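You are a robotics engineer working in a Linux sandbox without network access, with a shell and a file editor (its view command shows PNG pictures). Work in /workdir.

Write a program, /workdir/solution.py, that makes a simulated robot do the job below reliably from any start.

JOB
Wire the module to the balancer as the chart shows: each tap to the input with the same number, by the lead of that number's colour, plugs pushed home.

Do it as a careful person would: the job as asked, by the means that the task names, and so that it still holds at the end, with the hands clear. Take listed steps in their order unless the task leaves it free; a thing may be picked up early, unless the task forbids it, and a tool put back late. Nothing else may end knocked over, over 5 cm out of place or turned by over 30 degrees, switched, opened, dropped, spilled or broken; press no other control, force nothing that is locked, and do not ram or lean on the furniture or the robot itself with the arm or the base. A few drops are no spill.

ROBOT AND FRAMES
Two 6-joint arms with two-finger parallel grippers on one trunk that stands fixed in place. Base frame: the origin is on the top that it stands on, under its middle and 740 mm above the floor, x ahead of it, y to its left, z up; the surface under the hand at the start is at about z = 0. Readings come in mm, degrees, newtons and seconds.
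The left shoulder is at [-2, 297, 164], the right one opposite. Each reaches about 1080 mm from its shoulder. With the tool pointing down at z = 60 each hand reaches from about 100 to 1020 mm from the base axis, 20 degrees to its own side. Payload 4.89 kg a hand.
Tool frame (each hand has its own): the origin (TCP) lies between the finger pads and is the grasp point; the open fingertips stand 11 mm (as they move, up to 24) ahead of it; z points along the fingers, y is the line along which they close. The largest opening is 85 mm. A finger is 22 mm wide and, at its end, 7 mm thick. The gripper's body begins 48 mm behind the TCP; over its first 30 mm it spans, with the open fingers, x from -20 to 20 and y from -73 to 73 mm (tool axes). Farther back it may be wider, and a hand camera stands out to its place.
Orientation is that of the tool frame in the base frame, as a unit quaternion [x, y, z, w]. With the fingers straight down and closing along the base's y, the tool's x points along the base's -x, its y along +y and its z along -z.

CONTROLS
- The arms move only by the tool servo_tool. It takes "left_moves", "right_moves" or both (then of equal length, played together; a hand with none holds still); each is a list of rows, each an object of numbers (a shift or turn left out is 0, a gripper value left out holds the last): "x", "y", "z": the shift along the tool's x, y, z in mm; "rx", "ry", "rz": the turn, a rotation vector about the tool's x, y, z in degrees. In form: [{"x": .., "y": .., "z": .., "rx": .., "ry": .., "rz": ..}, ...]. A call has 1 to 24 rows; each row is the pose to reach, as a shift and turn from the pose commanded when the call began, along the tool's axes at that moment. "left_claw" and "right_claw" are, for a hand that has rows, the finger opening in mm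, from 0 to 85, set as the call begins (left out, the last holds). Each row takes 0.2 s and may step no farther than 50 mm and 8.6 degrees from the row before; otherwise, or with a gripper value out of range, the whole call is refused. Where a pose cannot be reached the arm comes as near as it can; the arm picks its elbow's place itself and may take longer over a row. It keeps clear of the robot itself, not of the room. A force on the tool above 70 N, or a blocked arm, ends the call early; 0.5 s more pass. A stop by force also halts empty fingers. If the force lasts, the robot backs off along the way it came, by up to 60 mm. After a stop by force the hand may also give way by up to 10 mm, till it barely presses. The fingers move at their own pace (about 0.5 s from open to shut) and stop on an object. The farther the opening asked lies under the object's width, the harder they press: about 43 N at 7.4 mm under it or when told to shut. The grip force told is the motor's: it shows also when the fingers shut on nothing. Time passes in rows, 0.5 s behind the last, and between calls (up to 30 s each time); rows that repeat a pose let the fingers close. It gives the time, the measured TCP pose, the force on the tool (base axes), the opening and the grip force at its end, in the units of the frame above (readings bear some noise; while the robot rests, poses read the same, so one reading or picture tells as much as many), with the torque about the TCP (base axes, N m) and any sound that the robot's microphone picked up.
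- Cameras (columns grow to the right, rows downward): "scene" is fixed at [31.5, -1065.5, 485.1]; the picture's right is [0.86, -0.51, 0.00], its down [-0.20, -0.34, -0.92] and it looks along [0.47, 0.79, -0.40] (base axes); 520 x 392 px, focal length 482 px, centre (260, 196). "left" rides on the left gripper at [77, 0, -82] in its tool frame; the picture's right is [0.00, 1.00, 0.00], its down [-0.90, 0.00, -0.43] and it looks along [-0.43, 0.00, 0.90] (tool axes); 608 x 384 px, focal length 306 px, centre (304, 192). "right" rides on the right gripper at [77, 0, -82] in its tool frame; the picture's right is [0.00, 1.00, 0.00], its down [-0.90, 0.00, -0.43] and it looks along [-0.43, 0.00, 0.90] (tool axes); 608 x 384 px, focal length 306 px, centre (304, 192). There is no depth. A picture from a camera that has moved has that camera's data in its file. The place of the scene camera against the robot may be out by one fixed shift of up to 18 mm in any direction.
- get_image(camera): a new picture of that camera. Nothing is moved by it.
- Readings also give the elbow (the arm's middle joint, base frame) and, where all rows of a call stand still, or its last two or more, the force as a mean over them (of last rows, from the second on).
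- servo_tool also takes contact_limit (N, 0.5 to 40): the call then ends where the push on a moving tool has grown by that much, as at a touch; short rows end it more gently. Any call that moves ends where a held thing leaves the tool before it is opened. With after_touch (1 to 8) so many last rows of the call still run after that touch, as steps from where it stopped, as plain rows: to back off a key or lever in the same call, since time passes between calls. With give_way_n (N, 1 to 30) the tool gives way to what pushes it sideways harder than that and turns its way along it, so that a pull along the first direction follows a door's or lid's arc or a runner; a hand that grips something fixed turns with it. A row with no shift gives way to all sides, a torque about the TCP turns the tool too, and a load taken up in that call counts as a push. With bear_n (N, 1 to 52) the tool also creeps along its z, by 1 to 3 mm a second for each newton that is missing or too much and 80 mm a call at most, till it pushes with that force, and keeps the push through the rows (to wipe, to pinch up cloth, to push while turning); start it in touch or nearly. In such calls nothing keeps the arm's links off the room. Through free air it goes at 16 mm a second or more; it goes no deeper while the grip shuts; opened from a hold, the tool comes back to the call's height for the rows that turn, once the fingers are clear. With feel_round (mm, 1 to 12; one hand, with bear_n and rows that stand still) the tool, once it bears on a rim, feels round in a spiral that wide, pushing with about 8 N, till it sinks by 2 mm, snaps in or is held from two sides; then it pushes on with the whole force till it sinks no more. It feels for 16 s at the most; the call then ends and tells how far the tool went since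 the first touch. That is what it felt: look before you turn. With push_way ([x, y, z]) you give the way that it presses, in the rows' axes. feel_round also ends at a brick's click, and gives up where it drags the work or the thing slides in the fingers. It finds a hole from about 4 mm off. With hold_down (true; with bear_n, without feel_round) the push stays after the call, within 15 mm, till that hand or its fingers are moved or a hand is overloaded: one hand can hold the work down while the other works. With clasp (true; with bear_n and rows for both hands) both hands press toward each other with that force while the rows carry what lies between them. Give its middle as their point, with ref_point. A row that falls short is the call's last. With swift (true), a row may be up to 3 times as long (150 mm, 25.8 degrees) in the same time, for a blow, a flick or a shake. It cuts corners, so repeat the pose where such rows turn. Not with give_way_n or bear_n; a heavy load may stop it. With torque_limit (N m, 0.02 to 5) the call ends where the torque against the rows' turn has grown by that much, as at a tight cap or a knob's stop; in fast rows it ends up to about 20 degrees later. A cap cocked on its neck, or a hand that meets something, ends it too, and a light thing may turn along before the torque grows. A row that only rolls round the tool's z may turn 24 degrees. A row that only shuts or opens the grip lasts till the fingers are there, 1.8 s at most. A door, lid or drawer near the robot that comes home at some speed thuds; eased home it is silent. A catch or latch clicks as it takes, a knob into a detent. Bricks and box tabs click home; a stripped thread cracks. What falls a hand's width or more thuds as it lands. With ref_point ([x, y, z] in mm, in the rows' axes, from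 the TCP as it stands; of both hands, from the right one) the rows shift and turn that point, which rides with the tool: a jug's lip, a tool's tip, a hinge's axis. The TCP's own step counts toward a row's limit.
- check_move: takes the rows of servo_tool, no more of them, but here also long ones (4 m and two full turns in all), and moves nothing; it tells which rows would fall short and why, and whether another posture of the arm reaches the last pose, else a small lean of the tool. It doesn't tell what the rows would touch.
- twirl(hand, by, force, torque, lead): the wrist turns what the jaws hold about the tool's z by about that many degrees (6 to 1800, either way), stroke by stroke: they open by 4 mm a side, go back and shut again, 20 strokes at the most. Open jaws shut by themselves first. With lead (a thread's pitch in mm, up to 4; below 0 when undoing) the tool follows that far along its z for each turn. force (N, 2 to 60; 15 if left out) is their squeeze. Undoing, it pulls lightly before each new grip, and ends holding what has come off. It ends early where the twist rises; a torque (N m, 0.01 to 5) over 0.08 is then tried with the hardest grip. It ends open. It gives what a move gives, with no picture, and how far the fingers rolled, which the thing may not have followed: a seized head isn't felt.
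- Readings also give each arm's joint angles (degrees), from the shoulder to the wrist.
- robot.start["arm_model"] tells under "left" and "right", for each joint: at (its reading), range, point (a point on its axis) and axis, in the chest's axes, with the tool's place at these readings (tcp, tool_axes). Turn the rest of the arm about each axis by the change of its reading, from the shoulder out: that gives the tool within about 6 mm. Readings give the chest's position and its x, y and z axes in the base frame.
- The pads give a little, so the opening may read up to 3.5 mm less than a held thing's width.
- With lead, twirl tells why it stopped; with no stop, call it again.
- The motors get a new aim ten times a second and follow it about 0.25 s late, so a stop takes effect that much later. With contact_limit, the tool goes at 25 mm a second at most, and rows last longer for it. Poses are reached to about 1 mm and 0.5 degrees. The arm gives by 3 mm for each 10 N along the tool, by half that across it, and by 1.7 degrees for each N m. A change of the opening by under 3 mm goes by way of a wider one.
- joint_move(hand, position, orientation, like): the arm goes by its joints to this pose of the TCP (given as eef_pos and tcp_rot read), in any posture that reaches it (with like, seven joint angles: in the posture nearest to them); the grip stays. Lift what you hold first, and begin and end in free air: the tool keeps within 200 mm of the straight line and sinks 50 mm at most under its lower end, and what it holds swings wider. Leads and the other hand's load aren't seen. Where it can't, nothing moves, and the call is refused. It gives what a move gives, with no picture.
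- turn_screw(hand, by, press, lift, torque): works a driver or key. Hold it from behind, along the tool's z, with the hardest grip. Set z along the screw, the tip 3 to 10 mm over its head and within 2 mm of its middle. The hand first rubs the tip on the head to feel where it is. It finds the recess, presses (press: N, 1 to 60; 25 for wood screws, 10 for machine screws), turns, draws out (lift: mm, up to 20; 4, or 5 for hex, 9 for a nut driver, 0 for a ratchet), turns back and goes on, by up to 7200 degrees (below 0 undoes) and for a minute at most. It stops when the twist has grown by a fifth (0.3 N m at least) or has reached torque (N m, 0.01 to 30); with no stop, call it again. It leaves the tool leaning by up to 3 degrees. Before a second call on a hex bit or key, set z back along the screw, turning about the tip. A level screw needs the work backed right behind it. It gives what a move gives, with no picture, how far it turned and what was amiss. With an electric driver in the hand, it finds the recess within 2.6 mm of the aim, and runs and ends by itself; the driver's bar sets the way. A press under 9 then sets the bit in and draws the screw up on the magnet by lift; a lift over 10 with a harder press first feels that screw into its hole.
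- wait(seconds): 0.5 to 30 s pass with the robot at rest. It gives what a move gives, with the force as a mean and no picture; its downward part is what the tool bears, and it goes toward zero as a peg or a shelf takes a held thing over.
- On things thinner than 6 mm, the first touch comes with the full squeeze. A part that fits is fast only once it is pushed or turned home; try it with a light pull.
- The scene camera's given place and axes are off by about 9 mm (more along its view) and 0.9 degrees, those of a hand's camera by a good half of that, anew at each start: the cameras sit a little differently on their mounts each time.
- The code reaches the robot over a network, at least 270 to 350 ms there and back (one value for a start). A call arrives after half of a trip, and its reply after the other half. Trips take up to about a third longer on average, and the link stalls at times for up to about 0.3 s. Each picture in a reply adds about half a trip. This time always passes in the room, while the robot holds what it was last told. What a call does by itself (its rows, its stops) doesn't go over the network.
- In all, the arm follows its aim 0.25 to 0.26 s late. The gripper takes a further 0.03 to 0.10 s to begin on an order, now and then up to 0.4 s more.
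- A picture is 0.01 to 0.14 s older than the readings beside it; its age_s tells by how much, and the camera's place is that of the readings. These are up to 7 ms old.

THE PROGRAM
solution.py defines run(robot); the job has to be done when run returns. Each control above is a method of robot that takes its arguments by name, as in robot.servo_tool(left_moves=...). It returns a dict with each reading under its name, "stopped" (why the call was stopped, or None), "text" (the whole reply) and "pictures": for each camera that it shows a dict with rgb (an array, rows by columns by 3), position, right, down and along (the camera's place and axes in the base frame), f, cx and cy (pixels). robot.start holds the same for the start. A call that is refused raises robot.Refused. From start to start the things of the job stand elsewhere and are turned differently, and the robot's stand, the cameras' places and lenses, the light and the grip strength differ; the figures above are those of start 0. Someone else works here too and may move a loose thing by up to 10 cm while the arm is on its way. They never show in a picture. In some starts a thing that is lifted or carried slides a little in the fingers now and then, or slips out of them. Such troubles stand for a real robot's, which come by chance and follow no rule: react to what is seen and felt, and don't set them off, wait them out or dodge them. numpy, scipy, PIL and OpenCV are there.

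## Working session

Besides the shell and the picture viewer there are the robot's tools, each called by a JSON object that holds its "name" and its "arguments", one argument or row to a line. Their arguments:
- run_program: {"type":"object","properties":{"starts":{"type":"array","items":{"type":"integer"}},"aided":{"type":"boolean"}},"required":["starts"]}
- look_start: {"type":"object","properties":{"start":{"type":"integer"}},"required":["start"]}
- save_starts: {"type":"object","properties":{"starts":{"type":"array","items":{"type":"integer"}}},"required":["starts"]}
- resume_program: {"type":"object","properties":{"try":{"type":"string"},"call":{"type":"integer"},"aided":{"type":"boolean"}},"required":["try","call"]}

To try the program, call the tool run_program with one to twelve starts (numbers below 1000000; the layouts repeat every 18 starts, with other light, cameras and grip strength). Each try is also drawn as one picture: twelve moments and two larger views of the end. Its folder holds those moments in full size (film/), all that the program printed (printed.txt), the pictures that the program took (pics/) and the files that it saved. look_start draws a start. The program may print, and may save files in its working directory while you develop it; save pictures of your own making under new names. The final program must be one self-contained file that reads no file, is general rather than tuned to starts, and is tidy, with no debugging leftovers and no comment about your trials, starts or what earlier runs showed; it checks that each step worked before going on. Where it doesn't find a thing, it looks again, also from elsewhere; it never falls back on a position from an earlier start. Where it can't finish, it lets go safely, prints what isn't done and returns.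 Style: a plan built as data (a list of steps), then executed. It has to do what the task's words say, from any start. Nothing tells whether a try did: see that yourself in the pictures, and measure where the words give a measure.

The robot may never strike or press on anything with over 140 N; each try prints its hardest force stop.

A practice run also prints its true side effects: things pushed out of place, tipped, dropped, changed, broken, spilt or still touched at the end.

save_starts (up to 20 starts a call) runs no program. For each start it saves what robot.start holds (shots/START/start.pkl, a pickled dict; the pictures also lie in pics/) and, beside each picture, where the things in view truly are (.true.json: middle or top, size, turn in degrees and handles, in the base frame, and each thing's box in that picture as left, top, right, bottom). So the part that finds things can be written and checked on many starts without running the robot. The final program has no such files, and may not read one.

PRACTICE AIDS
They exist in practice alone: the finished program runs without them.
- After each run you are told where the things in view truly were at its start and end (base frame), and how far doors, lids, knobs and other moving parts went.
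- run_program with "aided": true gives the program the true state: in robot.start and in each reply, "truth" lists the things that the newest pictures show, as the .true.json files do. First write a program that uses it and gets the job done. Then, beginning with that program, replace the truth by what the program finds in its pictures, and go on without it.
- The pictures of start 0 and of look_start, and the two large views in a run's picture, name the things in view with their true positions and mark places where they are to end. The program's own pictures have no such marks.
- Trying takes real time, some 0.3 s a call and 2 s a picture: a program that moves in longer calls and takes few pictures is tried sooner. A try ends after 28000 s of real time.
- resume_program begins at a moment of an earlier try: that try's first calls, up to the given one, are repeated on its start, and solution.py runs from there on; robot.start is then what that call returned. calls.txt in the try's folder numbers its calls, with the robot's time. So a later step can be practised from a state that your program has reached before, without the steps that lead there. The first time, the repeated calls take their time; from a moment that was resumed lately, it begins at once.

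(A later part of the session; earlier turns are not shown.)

View /workdir/v/a.png

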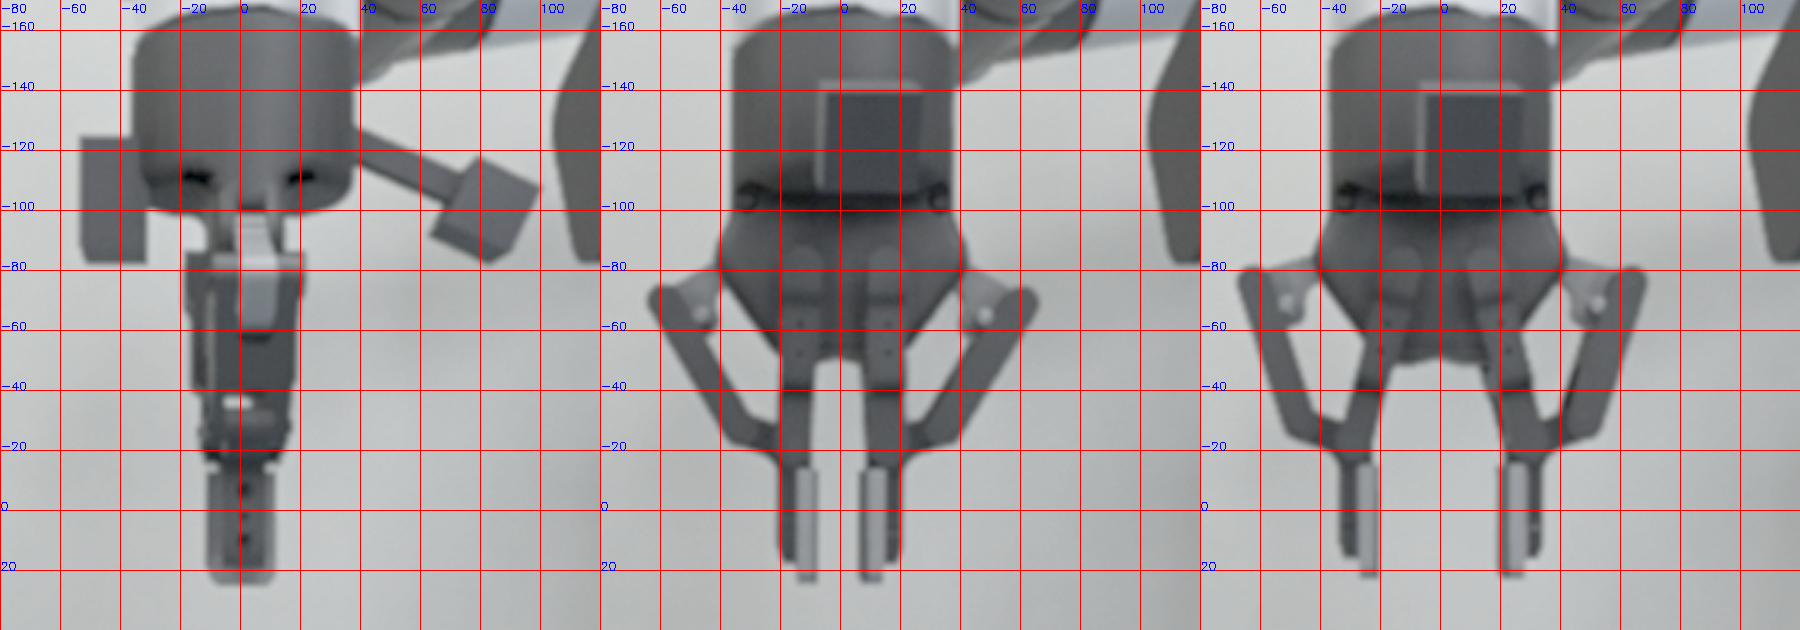

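```bash
cd /workdir
mkdir -p src; cat > src/p1_body.py <<'EOF'
"""Wire the module to the balancer: eight leads, sixteen right-angle banana plugs.

A plug that stands is taken from above.  A plug that lies is taken by its pin and passed
in the air to the other hand, which then holds it pin-down.  A plug that cannot be taken
either way is first moved to a free place.  Lengths are in mm, poses are 4 x 4 matrices.
"""
import itertools
from collections import namedtuple

import cv2
import numpy as np
from scipy import ndimage
from scipy.optimize import least_squares, linear_sum_assignment
from scipy.spatial.transform import Rotation

HANDS = ("left", "right")
OTHER = {"left": "right", "right": "left"}
SIDE = {"left": 1.0, "right": -1.0}
UP = np.array([0.0, 0.0, 1.0])
DOWN = np.diag([-1.0, 1.0, -1.0])


class Trouble(Exception):
    """A step did not work out; the caller looks again and tries another way."""


# ---------------------------------------------------------------- poses

def pose(position=(0, 0, 0), axes=np.eye(3)):
    T = np.eye(4)
    T[:3, :3], T[:3, 3] = axes, position
    return T


def turn(axis, degrees):
    return Rotation.from_rotvec(unit(axis) * degrees, degrees=True).as_matrix()


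def unit(v):
    v = np.asarray(v, float)
    return v / (np.linalg.norm(v, axis=-1, keepdims=True) + 1e-12)


def frame(z, x):
    """Axes with the given z, and x as near to the given one as it can be."""
    z = unit(z)
    x = unit(x - z * np.dot(x, z))
    return np.column_stack([x, np.cross(z, x), z])


def inverse(T):
    return pose(-T[:3, :3].T @ T[:3, 3], T[:3, :3].T)


def carry(T, points):
    return np.asarray(points) @ T[:3, :3].T + T[:3, 3]


def shifted(T, by):
    return pose(T[:3, 3] + by, T[:3, :3])


def backed(T, by):
    return shifted(T, -by * T[:3, 2])


def angle_between(A, B):
    return np.degrees(np.arccos(np.clip((np.sum(A[:3, :3] * B[:3, :3]) - 1) / 2, -1, 1)))


def distance(a, b):
    return float(np.linalg.norm(np.subtract(a, b)))


def dots(a, b):
    return np.sum(a * b, axis=-1)


class Box:
    """A solid box: the pose of its middle and its size."""

    def __init__(self, T, size):
        self.T, self.half = T, np.asarray(size, float) / 2

    def gap(self, points):
        """Signed distance of the points from the box."""
        q = np.abs((points - self.T[:3, 3]) @ self.T[:3, :3]) - self.half
        return np.linalg.norm(np.maximum(q, 0), axis=-1) + np.minimum(q.max(axis=-1), 0)

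    def corners(self):
        return carry(self.T, np.array(list(itertools.product((-1, 1), repeat=3))) * self.half)

    def hides(self, eye, points):
        """Which of the points the box hides from the eye."""
        a = (eye - self.T[:3, 3]) @ self.T[:3, :3]
        d = (points - eye) @ self.T[:3, :3] + 1e-9
        t0, t1 = (-self.half - a) / d, (self.half - a) / d
        enter, leave = np.minimum(t0, t1).max(axis=-1), np.maximum(t0, t1).min(axis=-1)
        return (enter < leave) & (enter < 0.995) & (leave > 0)


# ---------------------------------------------------------------- the robot's body

SHOULDER = np.array([60.0, -420.0, 164.0])
UPPER_ARM, FOREARM, WRIST_ASIDE, WRIST_OUT, TOOL_LENGTH = 425.0, 392.0, 134.0, 100.0, 242.0
JOINT_LOW = np.array([-165, -90, 12, -60, 14, -172])
JOINT_HIGH = np.array([165, 105, 158, 265, 166, 172])
LINK_RADII = np.array([80, 68, 64, 50, 48, 48, 48, 50, 62, 62, 44, 42, 42, 42, 44, 44, 44, 44, 44, 42, 42])
FOOT_BALLS = 2


def solve_arm(hand, poses):
    """Joint angles, whether they are within the arm's limits, and the middles of balls that cover its links."""
    poses = np.asarray(poses).reshape(-1, 4, 4)
    mirror = np.array([1.0, -SIDE[hand], 1.0])
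    x, z, p = (poses[:, :3, k] * mirror for k in (0, 2, 3))
    wrist = p - TOOL_LENGTH * z - SHOULDER
    radius = np.hypot(wrist[:, 0], wrist[:, 1])
    q1 = np.arctan2(wrist[:, 1], wrist[:, 0]) - np.arcsin(np.minimum(WRIST_ASIDE / radius, 1))
    out = np.column_stack([np.cos(q1), np.sin(q1), 0 * q1])
    aside = np.cross(UP, out)
    n = unit(np.cross(z, aside))
    end = wrist - WRIST_OUT * n - WRIST_ASIDE * aside
    far, high = dots(end, out), end[:, 2]
    bend = (far ** 2 + high ** 2 - UPPER_ARM ** 2 - FOREARM ** 2) / (2 * UPPER_ARM * FOREARM)
    q3 = np.arccos(np.clip(bend, -1, 1))
    q2 = np.arctan2(far, high) - np.arctan2(FOREARM * np.sin(q3), UPPER_ARM + FOREARM * np.cos(q3))
    q4 = q2 + q3 + np.arctan2(n[:, 2], dots(n, out))
    q5 = np.arccos(np.clip(dots(z, aside), -1, 1))
    q6 = np.arctan2(dots(np.cross(-n, x), z), dots(-n, x))
    q = np.degrees(np.column_stack([q1, q2, q3, q4, q5, q6]))
    ok = (radius > WRIST_ASIDE + 25) & np.all((q > JOINT_LOW) & (q < JOINT_HIGH), axis=1)
    elbow = UPPER_ARM * (np.sin(q2)[:, None] * out + np.cos(q2)[:, None] * UP)
    balls = [0 * out - 110 * UP, 0 * out]
    balls += [138 * aside + t * elbow for t in np.linspace(0, 1, 7)]
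    balls += [elbow + t * (end - elbow) for t in np.linspace(0, 1, 6)]
    balls += [end - 20 * aside, end + 70 * aside, wrist - 115 * n, wrist - 15 * z, wrist + 40 * z, wrist + 85 * z]
    return q, ok, (np.stack(balls, axis=1) + SHOULDER) * mirror


def with_roll(hand, position, z, roll):
    """The tool pose with this place and axis in which the last joint stands at the given angle."""
    T = pose(position, frame(z, np.cross(z, [0.3, 0.9, 0.31])))
    T[:3, :3] = turn(z, (roll - solve_arm(hand, T)[0][0, 5]) * -SIDE[hand]) @ T[:3, :3]
    return T


def fingertip(opening):
    """How far the fingertips stand ahead of the TCP."""
    return 23.8 - 57.0 + np.sqrt(57.0 ** 2 - max(opening / 2 - 5, 0) ** 2)


def hand_balls(opening):
    """Balls that cover the hand, as rows of x, y, z, radius in the tool frame; the fingers come first."""
    h, tip = opening / 2, fingertip(opening)
    balls = []
    for s in (-1, 1):
        balls += [(x, s * (h + 3.2), tip - z, 3.2) for x in (-8, 0, 8) for z in (3.2, 12, 24)]
        balls += [(x, s * (h + 9), tip - z, 4.2) for x in (-4, 4) for z in (10, 22, 34)]
    for s in (-1, 1):
        balls += [(x, s * (h + y), tip - z, 10) for x in (-5, 5) for y, z in ((8, 46), (23, 51))]
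        balls += [(0, s * (h / 2 + 38), -50, 15), (0, s * (h / 4 + 52), -72, 15), (0, s * (h / 2 + 10), -52, 20)]
    balls += [(0, -22, -82, 24), (0, 22, -82, 24), (0, 0, -128, 42), (-42, 0, -94, 20), (-42, 0, -114, 20),
              (81, 0, -101, 23), (53, 0, -116, 10)]
    return np.array(balls, float)


FINGER_BALLS = 30


def hand_gap(points, opening):
    """Distance of points (tool frame) from the fingers and their linkage."""
    h, tip = opening / 2, fingertip(opening)
    x, y, z = np.abs(points[..., 0]), np.abs(points[..., 1]), points[..., 2]
    gaps = []
    for half_x, y0, y1, z0, z1 in ((11, h, h + 6.5, tip - 38, tip), (8, h, h + 13, tip - 42, tip - 6),
                                   (15, h, h + 33, tip - 62, tip - 42), (20, -1, 70, -150, tip - 62)):
        qx, qy, qz = x - half_x, np.maximum(y0 - y, y - y1), np.maximum(z0 - z, z - z1)
        outside = np.sqrt(np.maximum(qx, 0) ** 2 + np.maximum(qy, 0) ** 2 + np.maximum(qz, 0) ** 2)
        gaps.append(outside + np.minimum(np.maximum(np.maximum(qx, qy), qz), 0))
    return np.min(gaps, axis=0)


Posture = namedtuple("Posture", "joints ok links hand radii")


def posture(hand, poses, opening):
    poses = np.asarray(poses).reshape(-1, 4, 4)
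    joints, ok, links = solve_arm(hand, poses)
    balls = hand_balls(opening)
    placed = balls[:, :3] @ poses[:, :3, :3].transpose(0, 2, 1) + poses[:, None, :3, 3]
    return Posture(joints, ok, links, placed, balls[:, 3])


def ball_gap(a, radii_a, b, radii_b):
    """For each pose, the least distance between two sets of balls."""
    squares = dots(a, a)[:, :, None] + dots(b, b)[:, None, :] - 2 * a @ b.transpose(0, 2, 1)
    return (np.sqrt(np.maximum(squares, 0)) - radii_a[:, None] - radii_b).min(axis=(1, 2))


MAST = np.array([[10, 0, 35, 70], [-50, 0, 90, 60]] + [[-80 - 22 * k, 0, 160 + 70 * k, 45] for k in range(10)], float)


def self_gap(a):
    """How far the hand and wrist are from their own arm and from the mast, beyond what they must keep."""
    ends = np.concatenate([a.hand[:, 3::6], a.hand[:, -7:], a.links[:, -6:]], axis=1)
    radii = np.concatenate([a.radii[3::6], a.radii[-7:], LINK_RADII[-6:]])
    own = ball_gap(ends, radii, a.links[:, :7], LINK_RADII[:7]) - 22
    forearm = ball_gap(a.hand[:, -7:], a.radii[-7:], a.links[:, 9:14], LINK_RADII[9:14]) - 12
    body = np.concatenate([ends, a.links[:, FOOT_BALLS:-6]], axis=1)
    mast = ball_gap(body, np.concatenate([radii, LINK_RADII[FOOT_BALLS:-6]]), MAST[None, :, :3], MAST[:, 3]) - 15
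    return np.minimum(np.minimum(own, forearm), mast)


def arms_gap(a, b):
    """How far two arms are from each other, beyond what they must keep; fingers may meet."""
    n = FINGER_BALLS
    return np.min([ball_gap(a.links, LINK_RADII, b.links, LINK_RADII) - 30,
                   ball_gap(a.links, LINK_RADII, b.hand[:, ::2], b.radii[::2]) - 25,
                   ball_gap(a.hand[:, ::2], a.radii[::2], b.links, LINK_RADII) - 25,
                   ball_gap(a.hand[:, n:], a.radii[n:], b.hand, b.radii) - 6,
                   ball_gap(a.hand[:, :n], a.radii[:n], b.hand[:, n:], b.radii[n:]) - 6], axis=0)


def room_gap(a, solids, margin):
    """How far an arm is from the bench and the solids, beyond the margin (links keep more)."""
    links, radii = a.links[:, FOOT_BALLS + 1:], LINK_RADII[FOOT_BALLS + 1:] + 15
    middles = np.concatenate([a.hand, links], axis=1)
    radii = np.concatenate([a.radii + margin, radii])
    gap = (middles[..., 2] - radii).min(axis=1)
    for solid in solids:
        gap = np.minimum(gap, (solid.gap(middles) - radii).min(axis=1))
    return gap
EOF
cat > src/p2_rig.py <<'EOF'


# ---------------------------------------------------------------- moving

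STEP_MM, STEP_DEGREES = 46.0, 8.3
SWIFT_MM, SWIFT_DEGREES = 75.0, 17.0


def between(hand, A, B, step=STEP_MM, degrees=STEP_DEGREES, round_base=False):
    """Poses from A (left out) to B: the place on a line or round the arm's base, the last joint turning evenly."""
    rolls = solve_arm(hand, [A, B])[0][:, 5]
    base = SHOULDER * [1, -SIDE[hand], 0]
    ends = np.array([A[:3, 3], B[:3, 3]]) - base
    polar = np.column_stack([np.hypot(ends[:, 0], ends[:, 1]), np.arctan2(ends[:, 1], ends[:, 0]), ends[:, 2]])
    count = int(max(distance(*ends) / step, angle_between(A, B) / degrees)) + 1
    while True:
        t = np.linspace(0, 1, count + 1)[:, None]
        if round_base:
            r, a, z = (polar[0] + t * (polar[1] - polar[0])).T
            places = np.column_stack([r * np.cos(a), r * np.sin(a), z]) + base
        else:
            places = A[:3, 3] + t * (B[:3, 3] - A[:3, 3])
        z = unit(A[:3, 2] + t * (B[:3, 2] - A[:3, 2]))
        swing = np.cross(A[:3, 2], z)
        swing = unit(swing) * np.arccos(np.clip(z @ A[:3, 2], -1, 1))[:, None]
        path = np.tile(np.eye(4), (count + 1, 1, 1))
        path[:, :3, :3], path[:, :3, 3] = Rotation.from_rotvec(swing).as_matrix() @ A[:3, :3], places
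        missing = rolls[1] - np.degrees(np.unwrap(np.radians(solve_arm(hand, path)[0][:, 5])))[-1]
        roll = Rotation.from_rotvec(UP * t * missing * -SIDE[hand], degrees=True).as_matrix()
        path[:, :3, :3] = path[:, :3, :3] @ roll
        worst = max(max(distance(a[:3, 3], b[:3, 3]) / step, angle_between(a, b) / degrees)
                    for a, b in zip(path, path[1:]))
        if worst <= 1 or count > 200:
            return list(path[1:])
        count = max(count + 1, int(count * worst))


class Rig:
    """The two arms: their readings, and moves that keep clear of the room and of each other."""

    def __init__(self, robot):
        self.robot = robot
        self.solids = []
        self.at, self.opening, self.force = {}, {}, {}
        self.heard, self.stopped = "", None
        self.read(robot.start)
        self.aim = dict(self.at)
        self.mount = {hand: np.eye(4) for hand in HANDS}

    def read(self, reply):
        for hand in HANDS:
            self.at[hand] = pose(reply[hand + "_eef_pos"], Rotation.from_quat(reply[hand + "_tcp_rot"]).as_matrix())
            self.opening[hand] = reply[hand + "_grip_width"]
            self.force[hand] = np.array(reply[hand + "_wrist_force"])

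    def picture(self, hand):
        return View(hand, self.robot.get_image(camera=hand)["pictures"][hand], self)

    def play(self, paths, claws=None, **options):
        """Run the hands along their lists of poses.  True if they came to the ends."""
        count = max(len(path) for path in paths.values())
        paths = {hand: list(path) + [path[-1]] * (count - len(path)) for hand, path in paths.items()}
        arguments = {hand + "_claw": float(opening) for hand, opening in (claws or {}).items()}
        self.heard, first = "", 0
        while first < count:
            last = first + 1
            while last < min(count, first + 24) and all(
                    angle_between(self.aim[hand], path[last]) < 165 for hand, path in paths.items()):
                last += 1
            for hand, path in paths.items():
                arguments[hand + "_moves"] = [self.row(inverse(self.aim[hand]) @ T) for T in path[first:last]]
            try:
                reply = self.robot.servo_tool(**arguments, **options)
            except self.robot.Refused as refusal:
                raise Trouble(f"a move was refused: {refusal}")
            self.read(reply)
            self.heard += str(reply.get("heard", ""))
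            self.stopped = reply["stopped"]
            arrived = self.stopped is None
            for hand, path in paths.items():
                self.aim[hand] = path[last - 1]
                slack = 7 + 0.5 * np.linalg.norm(self.force[hand])
                if (self.stopped or "bear_n" in options or angle_between(self.at[hand], self.aim[hand]) > 3
                        or distance(self.at[hand][:3, 3], self.aim[hand][:3, 3]) > slack):
                    self.aim[hand] = self.at[hand]
                    arrived = False
            if not arrived:
                return False
            arguments, first = {}, last
        return True

    @staticmethod
    def row(T):
        values = np.concatenate([T[:3, 3], Rotation.from_matrix(T[:3, :3]).as_rotvec(degrees=True)])
        return dict(zip(("x", "y", "z", "rx", "ry", "rz"), map(float, values)))

    def line(self, hand, goal, step=STEP_MM, claw=None, exact=False, **options):
        """Go straight to the goal; with exact, the present lag behind the aim is allowed for."""
        if exact:
            goal = shifted(goal, self.aim[hand][:3, 3] - self.at[hand][:3, 3])
        claws = None if claw is None else {hand: claw}
        return self.play({hand: between(hand, self.aim[hand], goal, step)}, claws, **options)

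    def claw(self, hand, opening):
        self.play({hand: [self.aim[hand]]}, {hand: opening})
        return self.opening[hand]

    def gap(self, hand, poses, opening=None, margin=8.0, other=None, extra=()):
        """For each pose, how much room the arm has to spare; below zero it must not go there."""
        own = posture(hand, poses, self.opening[hand] if opening is None else opening)
        gap = np.minimum(room_gap(own, list(self.solids) + list(extra), margin), self_gap(own))
        if other is not None:
            gap = np.minimum(gap, arms_gap(own, other))
        return np.where(own.ok, gap, -99.0)

    def standing(self, hand):
        return posture(hand, self.aim[hand], self.opening[hand])

    def home(self, hand):
        return pose([400, 430 * SIDE[hand] - 60 * (hand == "left"), 380], DOWN)

    def route(self, hand, goal, opening, other, steps, rises, extra=()):
        """A clear path to the goal, straight or over a higher level, or None."""
        start = self.aim[hand]
        widest = max(opening, self.opening[hand])
        ends = self.gap(hand, [start, goal], widest, other=other, extra=extra)
        allowed = min(0.0, ends.min() - 1.0) if ends.min() > -12 else 0.0
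        top = max(start[2, 3], goal[2, 3])
        ways = [[]] + [[shifted(start, UP * max(0, level - start[2, 3])), shifted(goal, UP * max(0, level - goal[2, 3]))]
                       for level in (top + rise for rise in rises)]
        if len(rises) > 3:
            ways += [[backed(start, 70), self.home(hand), backed(goal, 70)], [self.home(hand)]]
        for way, round_base in itertools.product(ways, (False, True)):
            stops = [start] + way + [goal]
            legs = [(a, b) for a, b in zip(stops, stops[1:]) if np.abs(a - b).max() > 1e-6] or [(start, goal)]
            fine = [T for a, b in legs for T in between(hand, a, b, 20, 10, round_base)]
            if self.gap(hand, fine, widest, other=other, extra=extra).min() >= allowed:
                return [T for a, b in legs for T in between(hand, a, b, *steps, round_base)]
        return None

    def travel(self, hand, goal, claw=None, extra=()):
        """Take an empty hand to the goal; the other one, if it is in the way and empty, goes home first."""
        opening = self.opening[hand] if claw is None else claw
        rises = (0, 50, 120, 220)
        path = self.route(hand, goal, opening, self.standing(OTHER[hand]), (SWIFT_MM, SWIFT_DEGREES), rises, extra)
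        if path is None and self.make_way(OTHER[hand]):
            path = self.route(hand, goal, opening, self.standing(OTHER[hand]), (SWIFT_MM, SWIFT_DEGREES), rises, extra)
        if path is None:
            raise Trouble(f"the {hand} hand finds no clear way")
        if not self.play({hand: path + path[-1:]}, None if claw is None else {hand: claw}, swift=True):
            raise Trouble(f"the {hand} hand did not get there ({self.stopped})")

    def make_way(self, hand):
        home = self.home(hand)
        if distance(self.aim[hand][:3, 3], home[:3, 3]) < 10:
            return False
        path = self.route(hand, home, self.opening[hand], self.standing(OTHER[hand]),
                          (SWIFT_MM, SWIFT_DEGREES), (0, 50, 120, 220))
        return path is not None and self.play({hand: path + path[-1:]}, swift=True)
EOF
cat > src/p3_view.py <<'EOF'


# ---------------------------------------------------------------- pictures

CAMERA_IN_TOOL = pose([77, 0, -82], frame([-0.43, 0, 0.90], np.array([0.0, 1.0, 0.0])))


class View:
    """A picture of a hand camera, with the camera's pose as told and as corrected."""

    def __init__(self, hand, picture, rig):
        self.hand, self.rgb, self.f = hand, np.asarray(picture["rgb"]), picture["f"]
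        self.middle = np.array([picture["cx"], picture["cy"]]) - 0.5
        axes = np.column_stack([picture["right"], picture["down"], picture["along"]])
        self.told = pose(picture["position"], Rotation.from_matrix(axes).as_matrix())
        self.tools = {h: (rig.at[h], rig.opening[h]) for h in HANDS}
        self.correct(rig.mount[hand])

    def correct(self, mount):
        self.T = self.told @ mount
        self.eye = self.T[:3, 3]

    def depth(self, points):
        return (points - self.eye) @ self.T[:3, 2]

    def project(self, points):
        local = (points - self.eye) @ self.T[:3, :3]
        return local[..., :2] / np.maximum(local[..., 2:], 1.0) * self.f + self.middle

    def rays(self, pixels):
        flat = (np.asarray(pixels) - self.middle) / self.f
        return unit(np.concatenate([flat, np.ones_like(flat[..., :1])], axis=-1) @ self.T[:3, :3].T)

    def on_level(self, pixels, z):
        rays = self.rays(pixels)
        return self.eye + rays * (z - self.eye[2]) / np.minimum(rays[..., 2:], -1e-3)

    def inside(self, pixels, border=0):
        size = np.array(self.rgb.shape[1::-1])
        return np.all((pixels >= border) & (pixels <= size - 1 - border), axis=-1)


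def looking(eye, lean=0.0, yaw=0.0):
    """The tool pose that puts the camera at the eye; at lean 0 the camera looks straight down."""
    axes = turn(UP, yaw) @ turn([0, 1, 0], 25.5 - lean) @ DOWN
    return pose(eye - axes @ CAMERA_IN_TOOL[:3, 3], axes)


# ---------------------------------------------------------------- sockets

PITCH, RING = 31.0, 14.0
SOCKET_TOP = {"module": 100.0, "balancer": 55.0}


def socket_places(row, top):
    """The eight sockets of a row (x, y, yaw); number 1 is at the left end."""
    along = np.array([-np.sin(row[2]), np.cos(row[2]), 0])
    return np.array([row[0], row[1], top]) + np.outer(3.5 - np.arange(8), along) * PITCH


def find_rings(view):
    """Middles and diameters, in pixels, of the round gold spots in a picture."""
    image = view.rgb.astype(np.float32)
    gold = (image[..., 0] + image[..., 1]) / 2 - image[..., 2]
    mask = ((gold > 18) & (image[..., 0] > image[..., 1]) & (image[..., 1] > 0.68 * image[..., 0])).astype(np.uint8)
    rings = []
    for contour in cv2.findContours(mask, cv2.RETR_EXTERNAL, cv2.CHAIN_APPROX_NONE)[0]:
        left, top, width, height = cv2.boundingRect(contour)
        if not 14 <= len(contour) <= 170 or not view.inside(np.array([[left, top], [left + width, top + height]]), 5).all():
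            continue
        _, (short, long), _ = cv2.fitEllipse(contour)
        if not short > 0.5 * long or abs(cv2.contourArea(contour) / (np.pi * short * long / 4) - 1) > 0.08:
            continue
        window = np.s_[top - 4:top + height + 4, left - 4:left + width + 4]
        fill = cv2.drawContours(np.zeros_like(mask[window]), [contour - [left - 4, top - 4]], -1, 1, -1)
        near, far = (cv2.dilate(fill, np.ones((k, k), np.uint8)) for k in (5, 7))
        ground, level = np.median(gold[window][far > near]), np.percentile(gold[window][(fill & mask[window]) > 0], 50)
        weight = np.clip(((gold[window] - ground) / max(level - ground, 1) - 0.2) / 0.6, 0, 1) * near
        weight[cv2.erode(fill, np.ones((3, 3), np.uint8)) > 0] = 1
        m = cv2.moments(weight.astype(np.float32))
        rings.append((left - 4 + m["m10"] / m["m00"], top - 4 + m["m01"] / m["m00"], np.sqrt(4 * m["m00"] / np.pi)))
    return np.array(rings).reshape(-1, 3)


def rings_on_level(view, top):
    """Where the rings of a picture lie if they are at this height; only those whose size fits."""
    rings = find_rings(view)
    places = view.on_level(rings[:, :2], top)
    slant = np.abs(view.rays(rings[:, :2])[:, 2]) * np.linalg.norm(places - view.eye, axis=1) / view.depth(places)
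    size = rings[:, 2] * view.depth(places) / view.f / np.sqrt(slant)
    keep = np.abs(size / RING - 1) < 0.25
    return rings[keep, :2], places[keep]


def find_row(views, name, tolerance=6.0):
    """The row of eight sockets of the module or the balancer as (x, y, yaw), or None unless both ends are seen."""
    top = SOCKET_TOP[name]
    spots = []
    for view in views:
        pixels, places = rings_on_level(view, top)
        beside = view.project(places + [0, PITCH / 2, 0])
        keep = view.inside(beside)
        colour = view.rgb[tuple(np.round(beside[keep]).astype(int).T[::-1])].astype(float) + 1
        teal = (colour[:, 1] + colour[:, 2]) / 2 / colour[:, 0] > 1.17
        spots += list(places[keep][teal == (name == "balancer"), :2])
    spots, best = np.array(spots), (5.0, None)
    for a, b in itertools.permutations(spots, 2):
        length = distance(a, b)
        if abs(length / (7 * PITCH) - 1) < 0.05 and a[1] - b[1] > 0.6 * length:
            row = np.append((a + b) / 2, np.arctan2(b[0] - a[0], a[1] - b[1]))
            between_ends = a + np.outer(np.arange(8) / 7, b - a)
            misses = np.linalg.norm(between_ends[:, None] - spots, axis=2).min(axis=1)
            score = np.maximum(1 - (misses / tolerance) ** 2, 0).sum()
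            if score > best[0]:
                best = (score, row)
    return best[1]


def small_pose(values):
    return pose(values[:3], Rotation.from_rotvec(values[3:6], degrees=True).as_matrix())


def calibrate(views, rows):
    """Fit both camera mounts and both rows to the rings seen.  Gives the mounts, the rows and the misfit in pixels."""
    names = list(SOCKET_TOP)
    values = np.concatenate([np.zeros(12)] + [rows[name] for name in names])
    rings = [find_rings(view)[:, :2] for view in views]

    def expected(values):
        places = np.vstack([socket_places(values[12 + 3 * k:15 + 3 * k], SOCKET_TOP[name]) for k, name in enumerate(names)])
        mounts = {hand: small_pose(values[6 * k:6 * k + 6]) for k, hand in enumerate(HANDS)}
        for view in views:
            view.correct(mounts[view.hand])
        return mounts, [view.project(places) for view in views], [view.f / view.depth(places) for view in views]

    for reach in (14.0, 6.0, 2.0):
        pairs = []
        for seen, pixels, scale in zip(rings, *expected(values)[1:]):
            apart = np.linalg.norm(seen[:, None] - pixels, axis=2) / scale
            near = apart.min(axis=1) < reach
            pairs.append((seen[near], apart.argmin(axis=1)[near]))

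        def misfit(values):
            errors = [(pixels[index] - seen).ravel() for (seen, index), pixels in zip(pairs, expected(values)[1])]
            return np.concatenate(errors + [values[:12] / np.tile([6, 6, 8, 0.7, 0.7, 0.7], 2)])

        fit = least_squares(misfit, values, loss="soft_l1", f_scale=0.7, x_scale="jac")
        values = fit.x
    counts = [sum(len(seen) for view, (seen, _) in zip(views, pairs) if view.hand == hand) for hand in HANDS]
    error = np.sqrt(np.mean(fit.fun[:-12] ** 2)) if min(counts) >= 24 else np.inf
    return expected(values)[0], {name: values[12 + 3 * k:15 + 3 * k] for k, name in enumerate(names)}, error
EOF
cat > build.py <<'EOF'
import sys,glob
parts=sorted(glob.glob('/workdir/src/p*.py'))+sys.argv[1:]
open('/workdir/solution.py','w').write(''.join(open(p).read() for p in parts))
EOF
cat > lib.py <<'EOF'
import glob as _g
for _p in sorted(_g.glob('/workdir/src/p*.py')): exec(compile(open(_p).read(),_p,'exec'))
EOF
cat > e1.py <<'EOF'

def run(robot):
    import pickle,time
    rig=Rig(robot); views=[]
    rig.solids=[Box(pose([450,0,60]),[500,1400,130]),Box(pose([800,0,120]),[300,1000,260])]
    def shot(h,T,tag):
        rig.travel(h,T); v=rig.picture(h); v.tag=tag; views.append(v); return v
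    rig.make_way('left')
    v=shot('right',looking(np.array([420,-20,590.])),'top')
    rows={n:find_row([v],n) for n in SOCKET_TOP}; print(rows)
    if rows['balancer'] is None: rows['balancer']=np.array([260,rows['module'][1],0]) 
    if rows['module'] is None: rows['module']=rows['balancer']+[180,0,0]
    m=np.append((rows['module'][:2]+rows['balancer'][:2])/2,0)
    for h in ('right','left'):
        s=SIDE[h]
        shot(h,looking(m+[50,0,390],0,0),'cal')
        shot(h,looking(m+[0,s*110,290],18,-s*90),'cal')
        shot(h,looking(m+[0,-s*70,290],22,s*90),'cal')
        shot(h,looking(m+[-90,0,270],25,0),'cal')
        for dx,lean in ((-20,0),(170,8)):
            shot(h,looking(np.array([m[0]+dx,rows['balancer'][1]+s*290,390]),lean,0),'side')
        rig.make_way(h)
    t=time.process_time()
    cal=[v for v in views if v.tag!='side']
    rows={n:find_row(cal,n) for n in SOCKET_TOP}
    mounts,rows,err=calibrate(cal,rows)
    print(round(err,2),{n:np.round(r,3).tolist() for n,r in rows.items()},[np.round(M[:3,3],1).tolist() for M in mounts.values()],round(time.process_time()-t,2))
    for v in views: v.correct(mounts[v.hand])
    pickle.dump(dict(views=[v.__dict__ for v in views],rows=rows,mounts=mounts),open('data.pkl','wb'))
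EOF
python3 build.py e1.py; python3 -c "
from lib import *
for h in HANDS:
    A=pose([400,0,300],DOWN)
    for yaw in (170,-170,90):
        B=pose([450,50,200],turn(UP,yaw)@turn([1,0,0],30)@DOWN)
        p=between(h,A,B); print(len(p),np.abs(p[-1]-B).max().round(5),solve_arm(h,p)[0][::6,5].round())
"
```

```text
24 0.0 [  28.  -25.  -77. -130.]
21 0.0 [  28.  -26.  -79. -132.]
12 0.0 [43. 80.]
21 0.0 [  29.  -16.  -62. -107.]
24 0.0 [  29.  -15.  -59. -103.]
12 0.0 [ 29. -21.]
```

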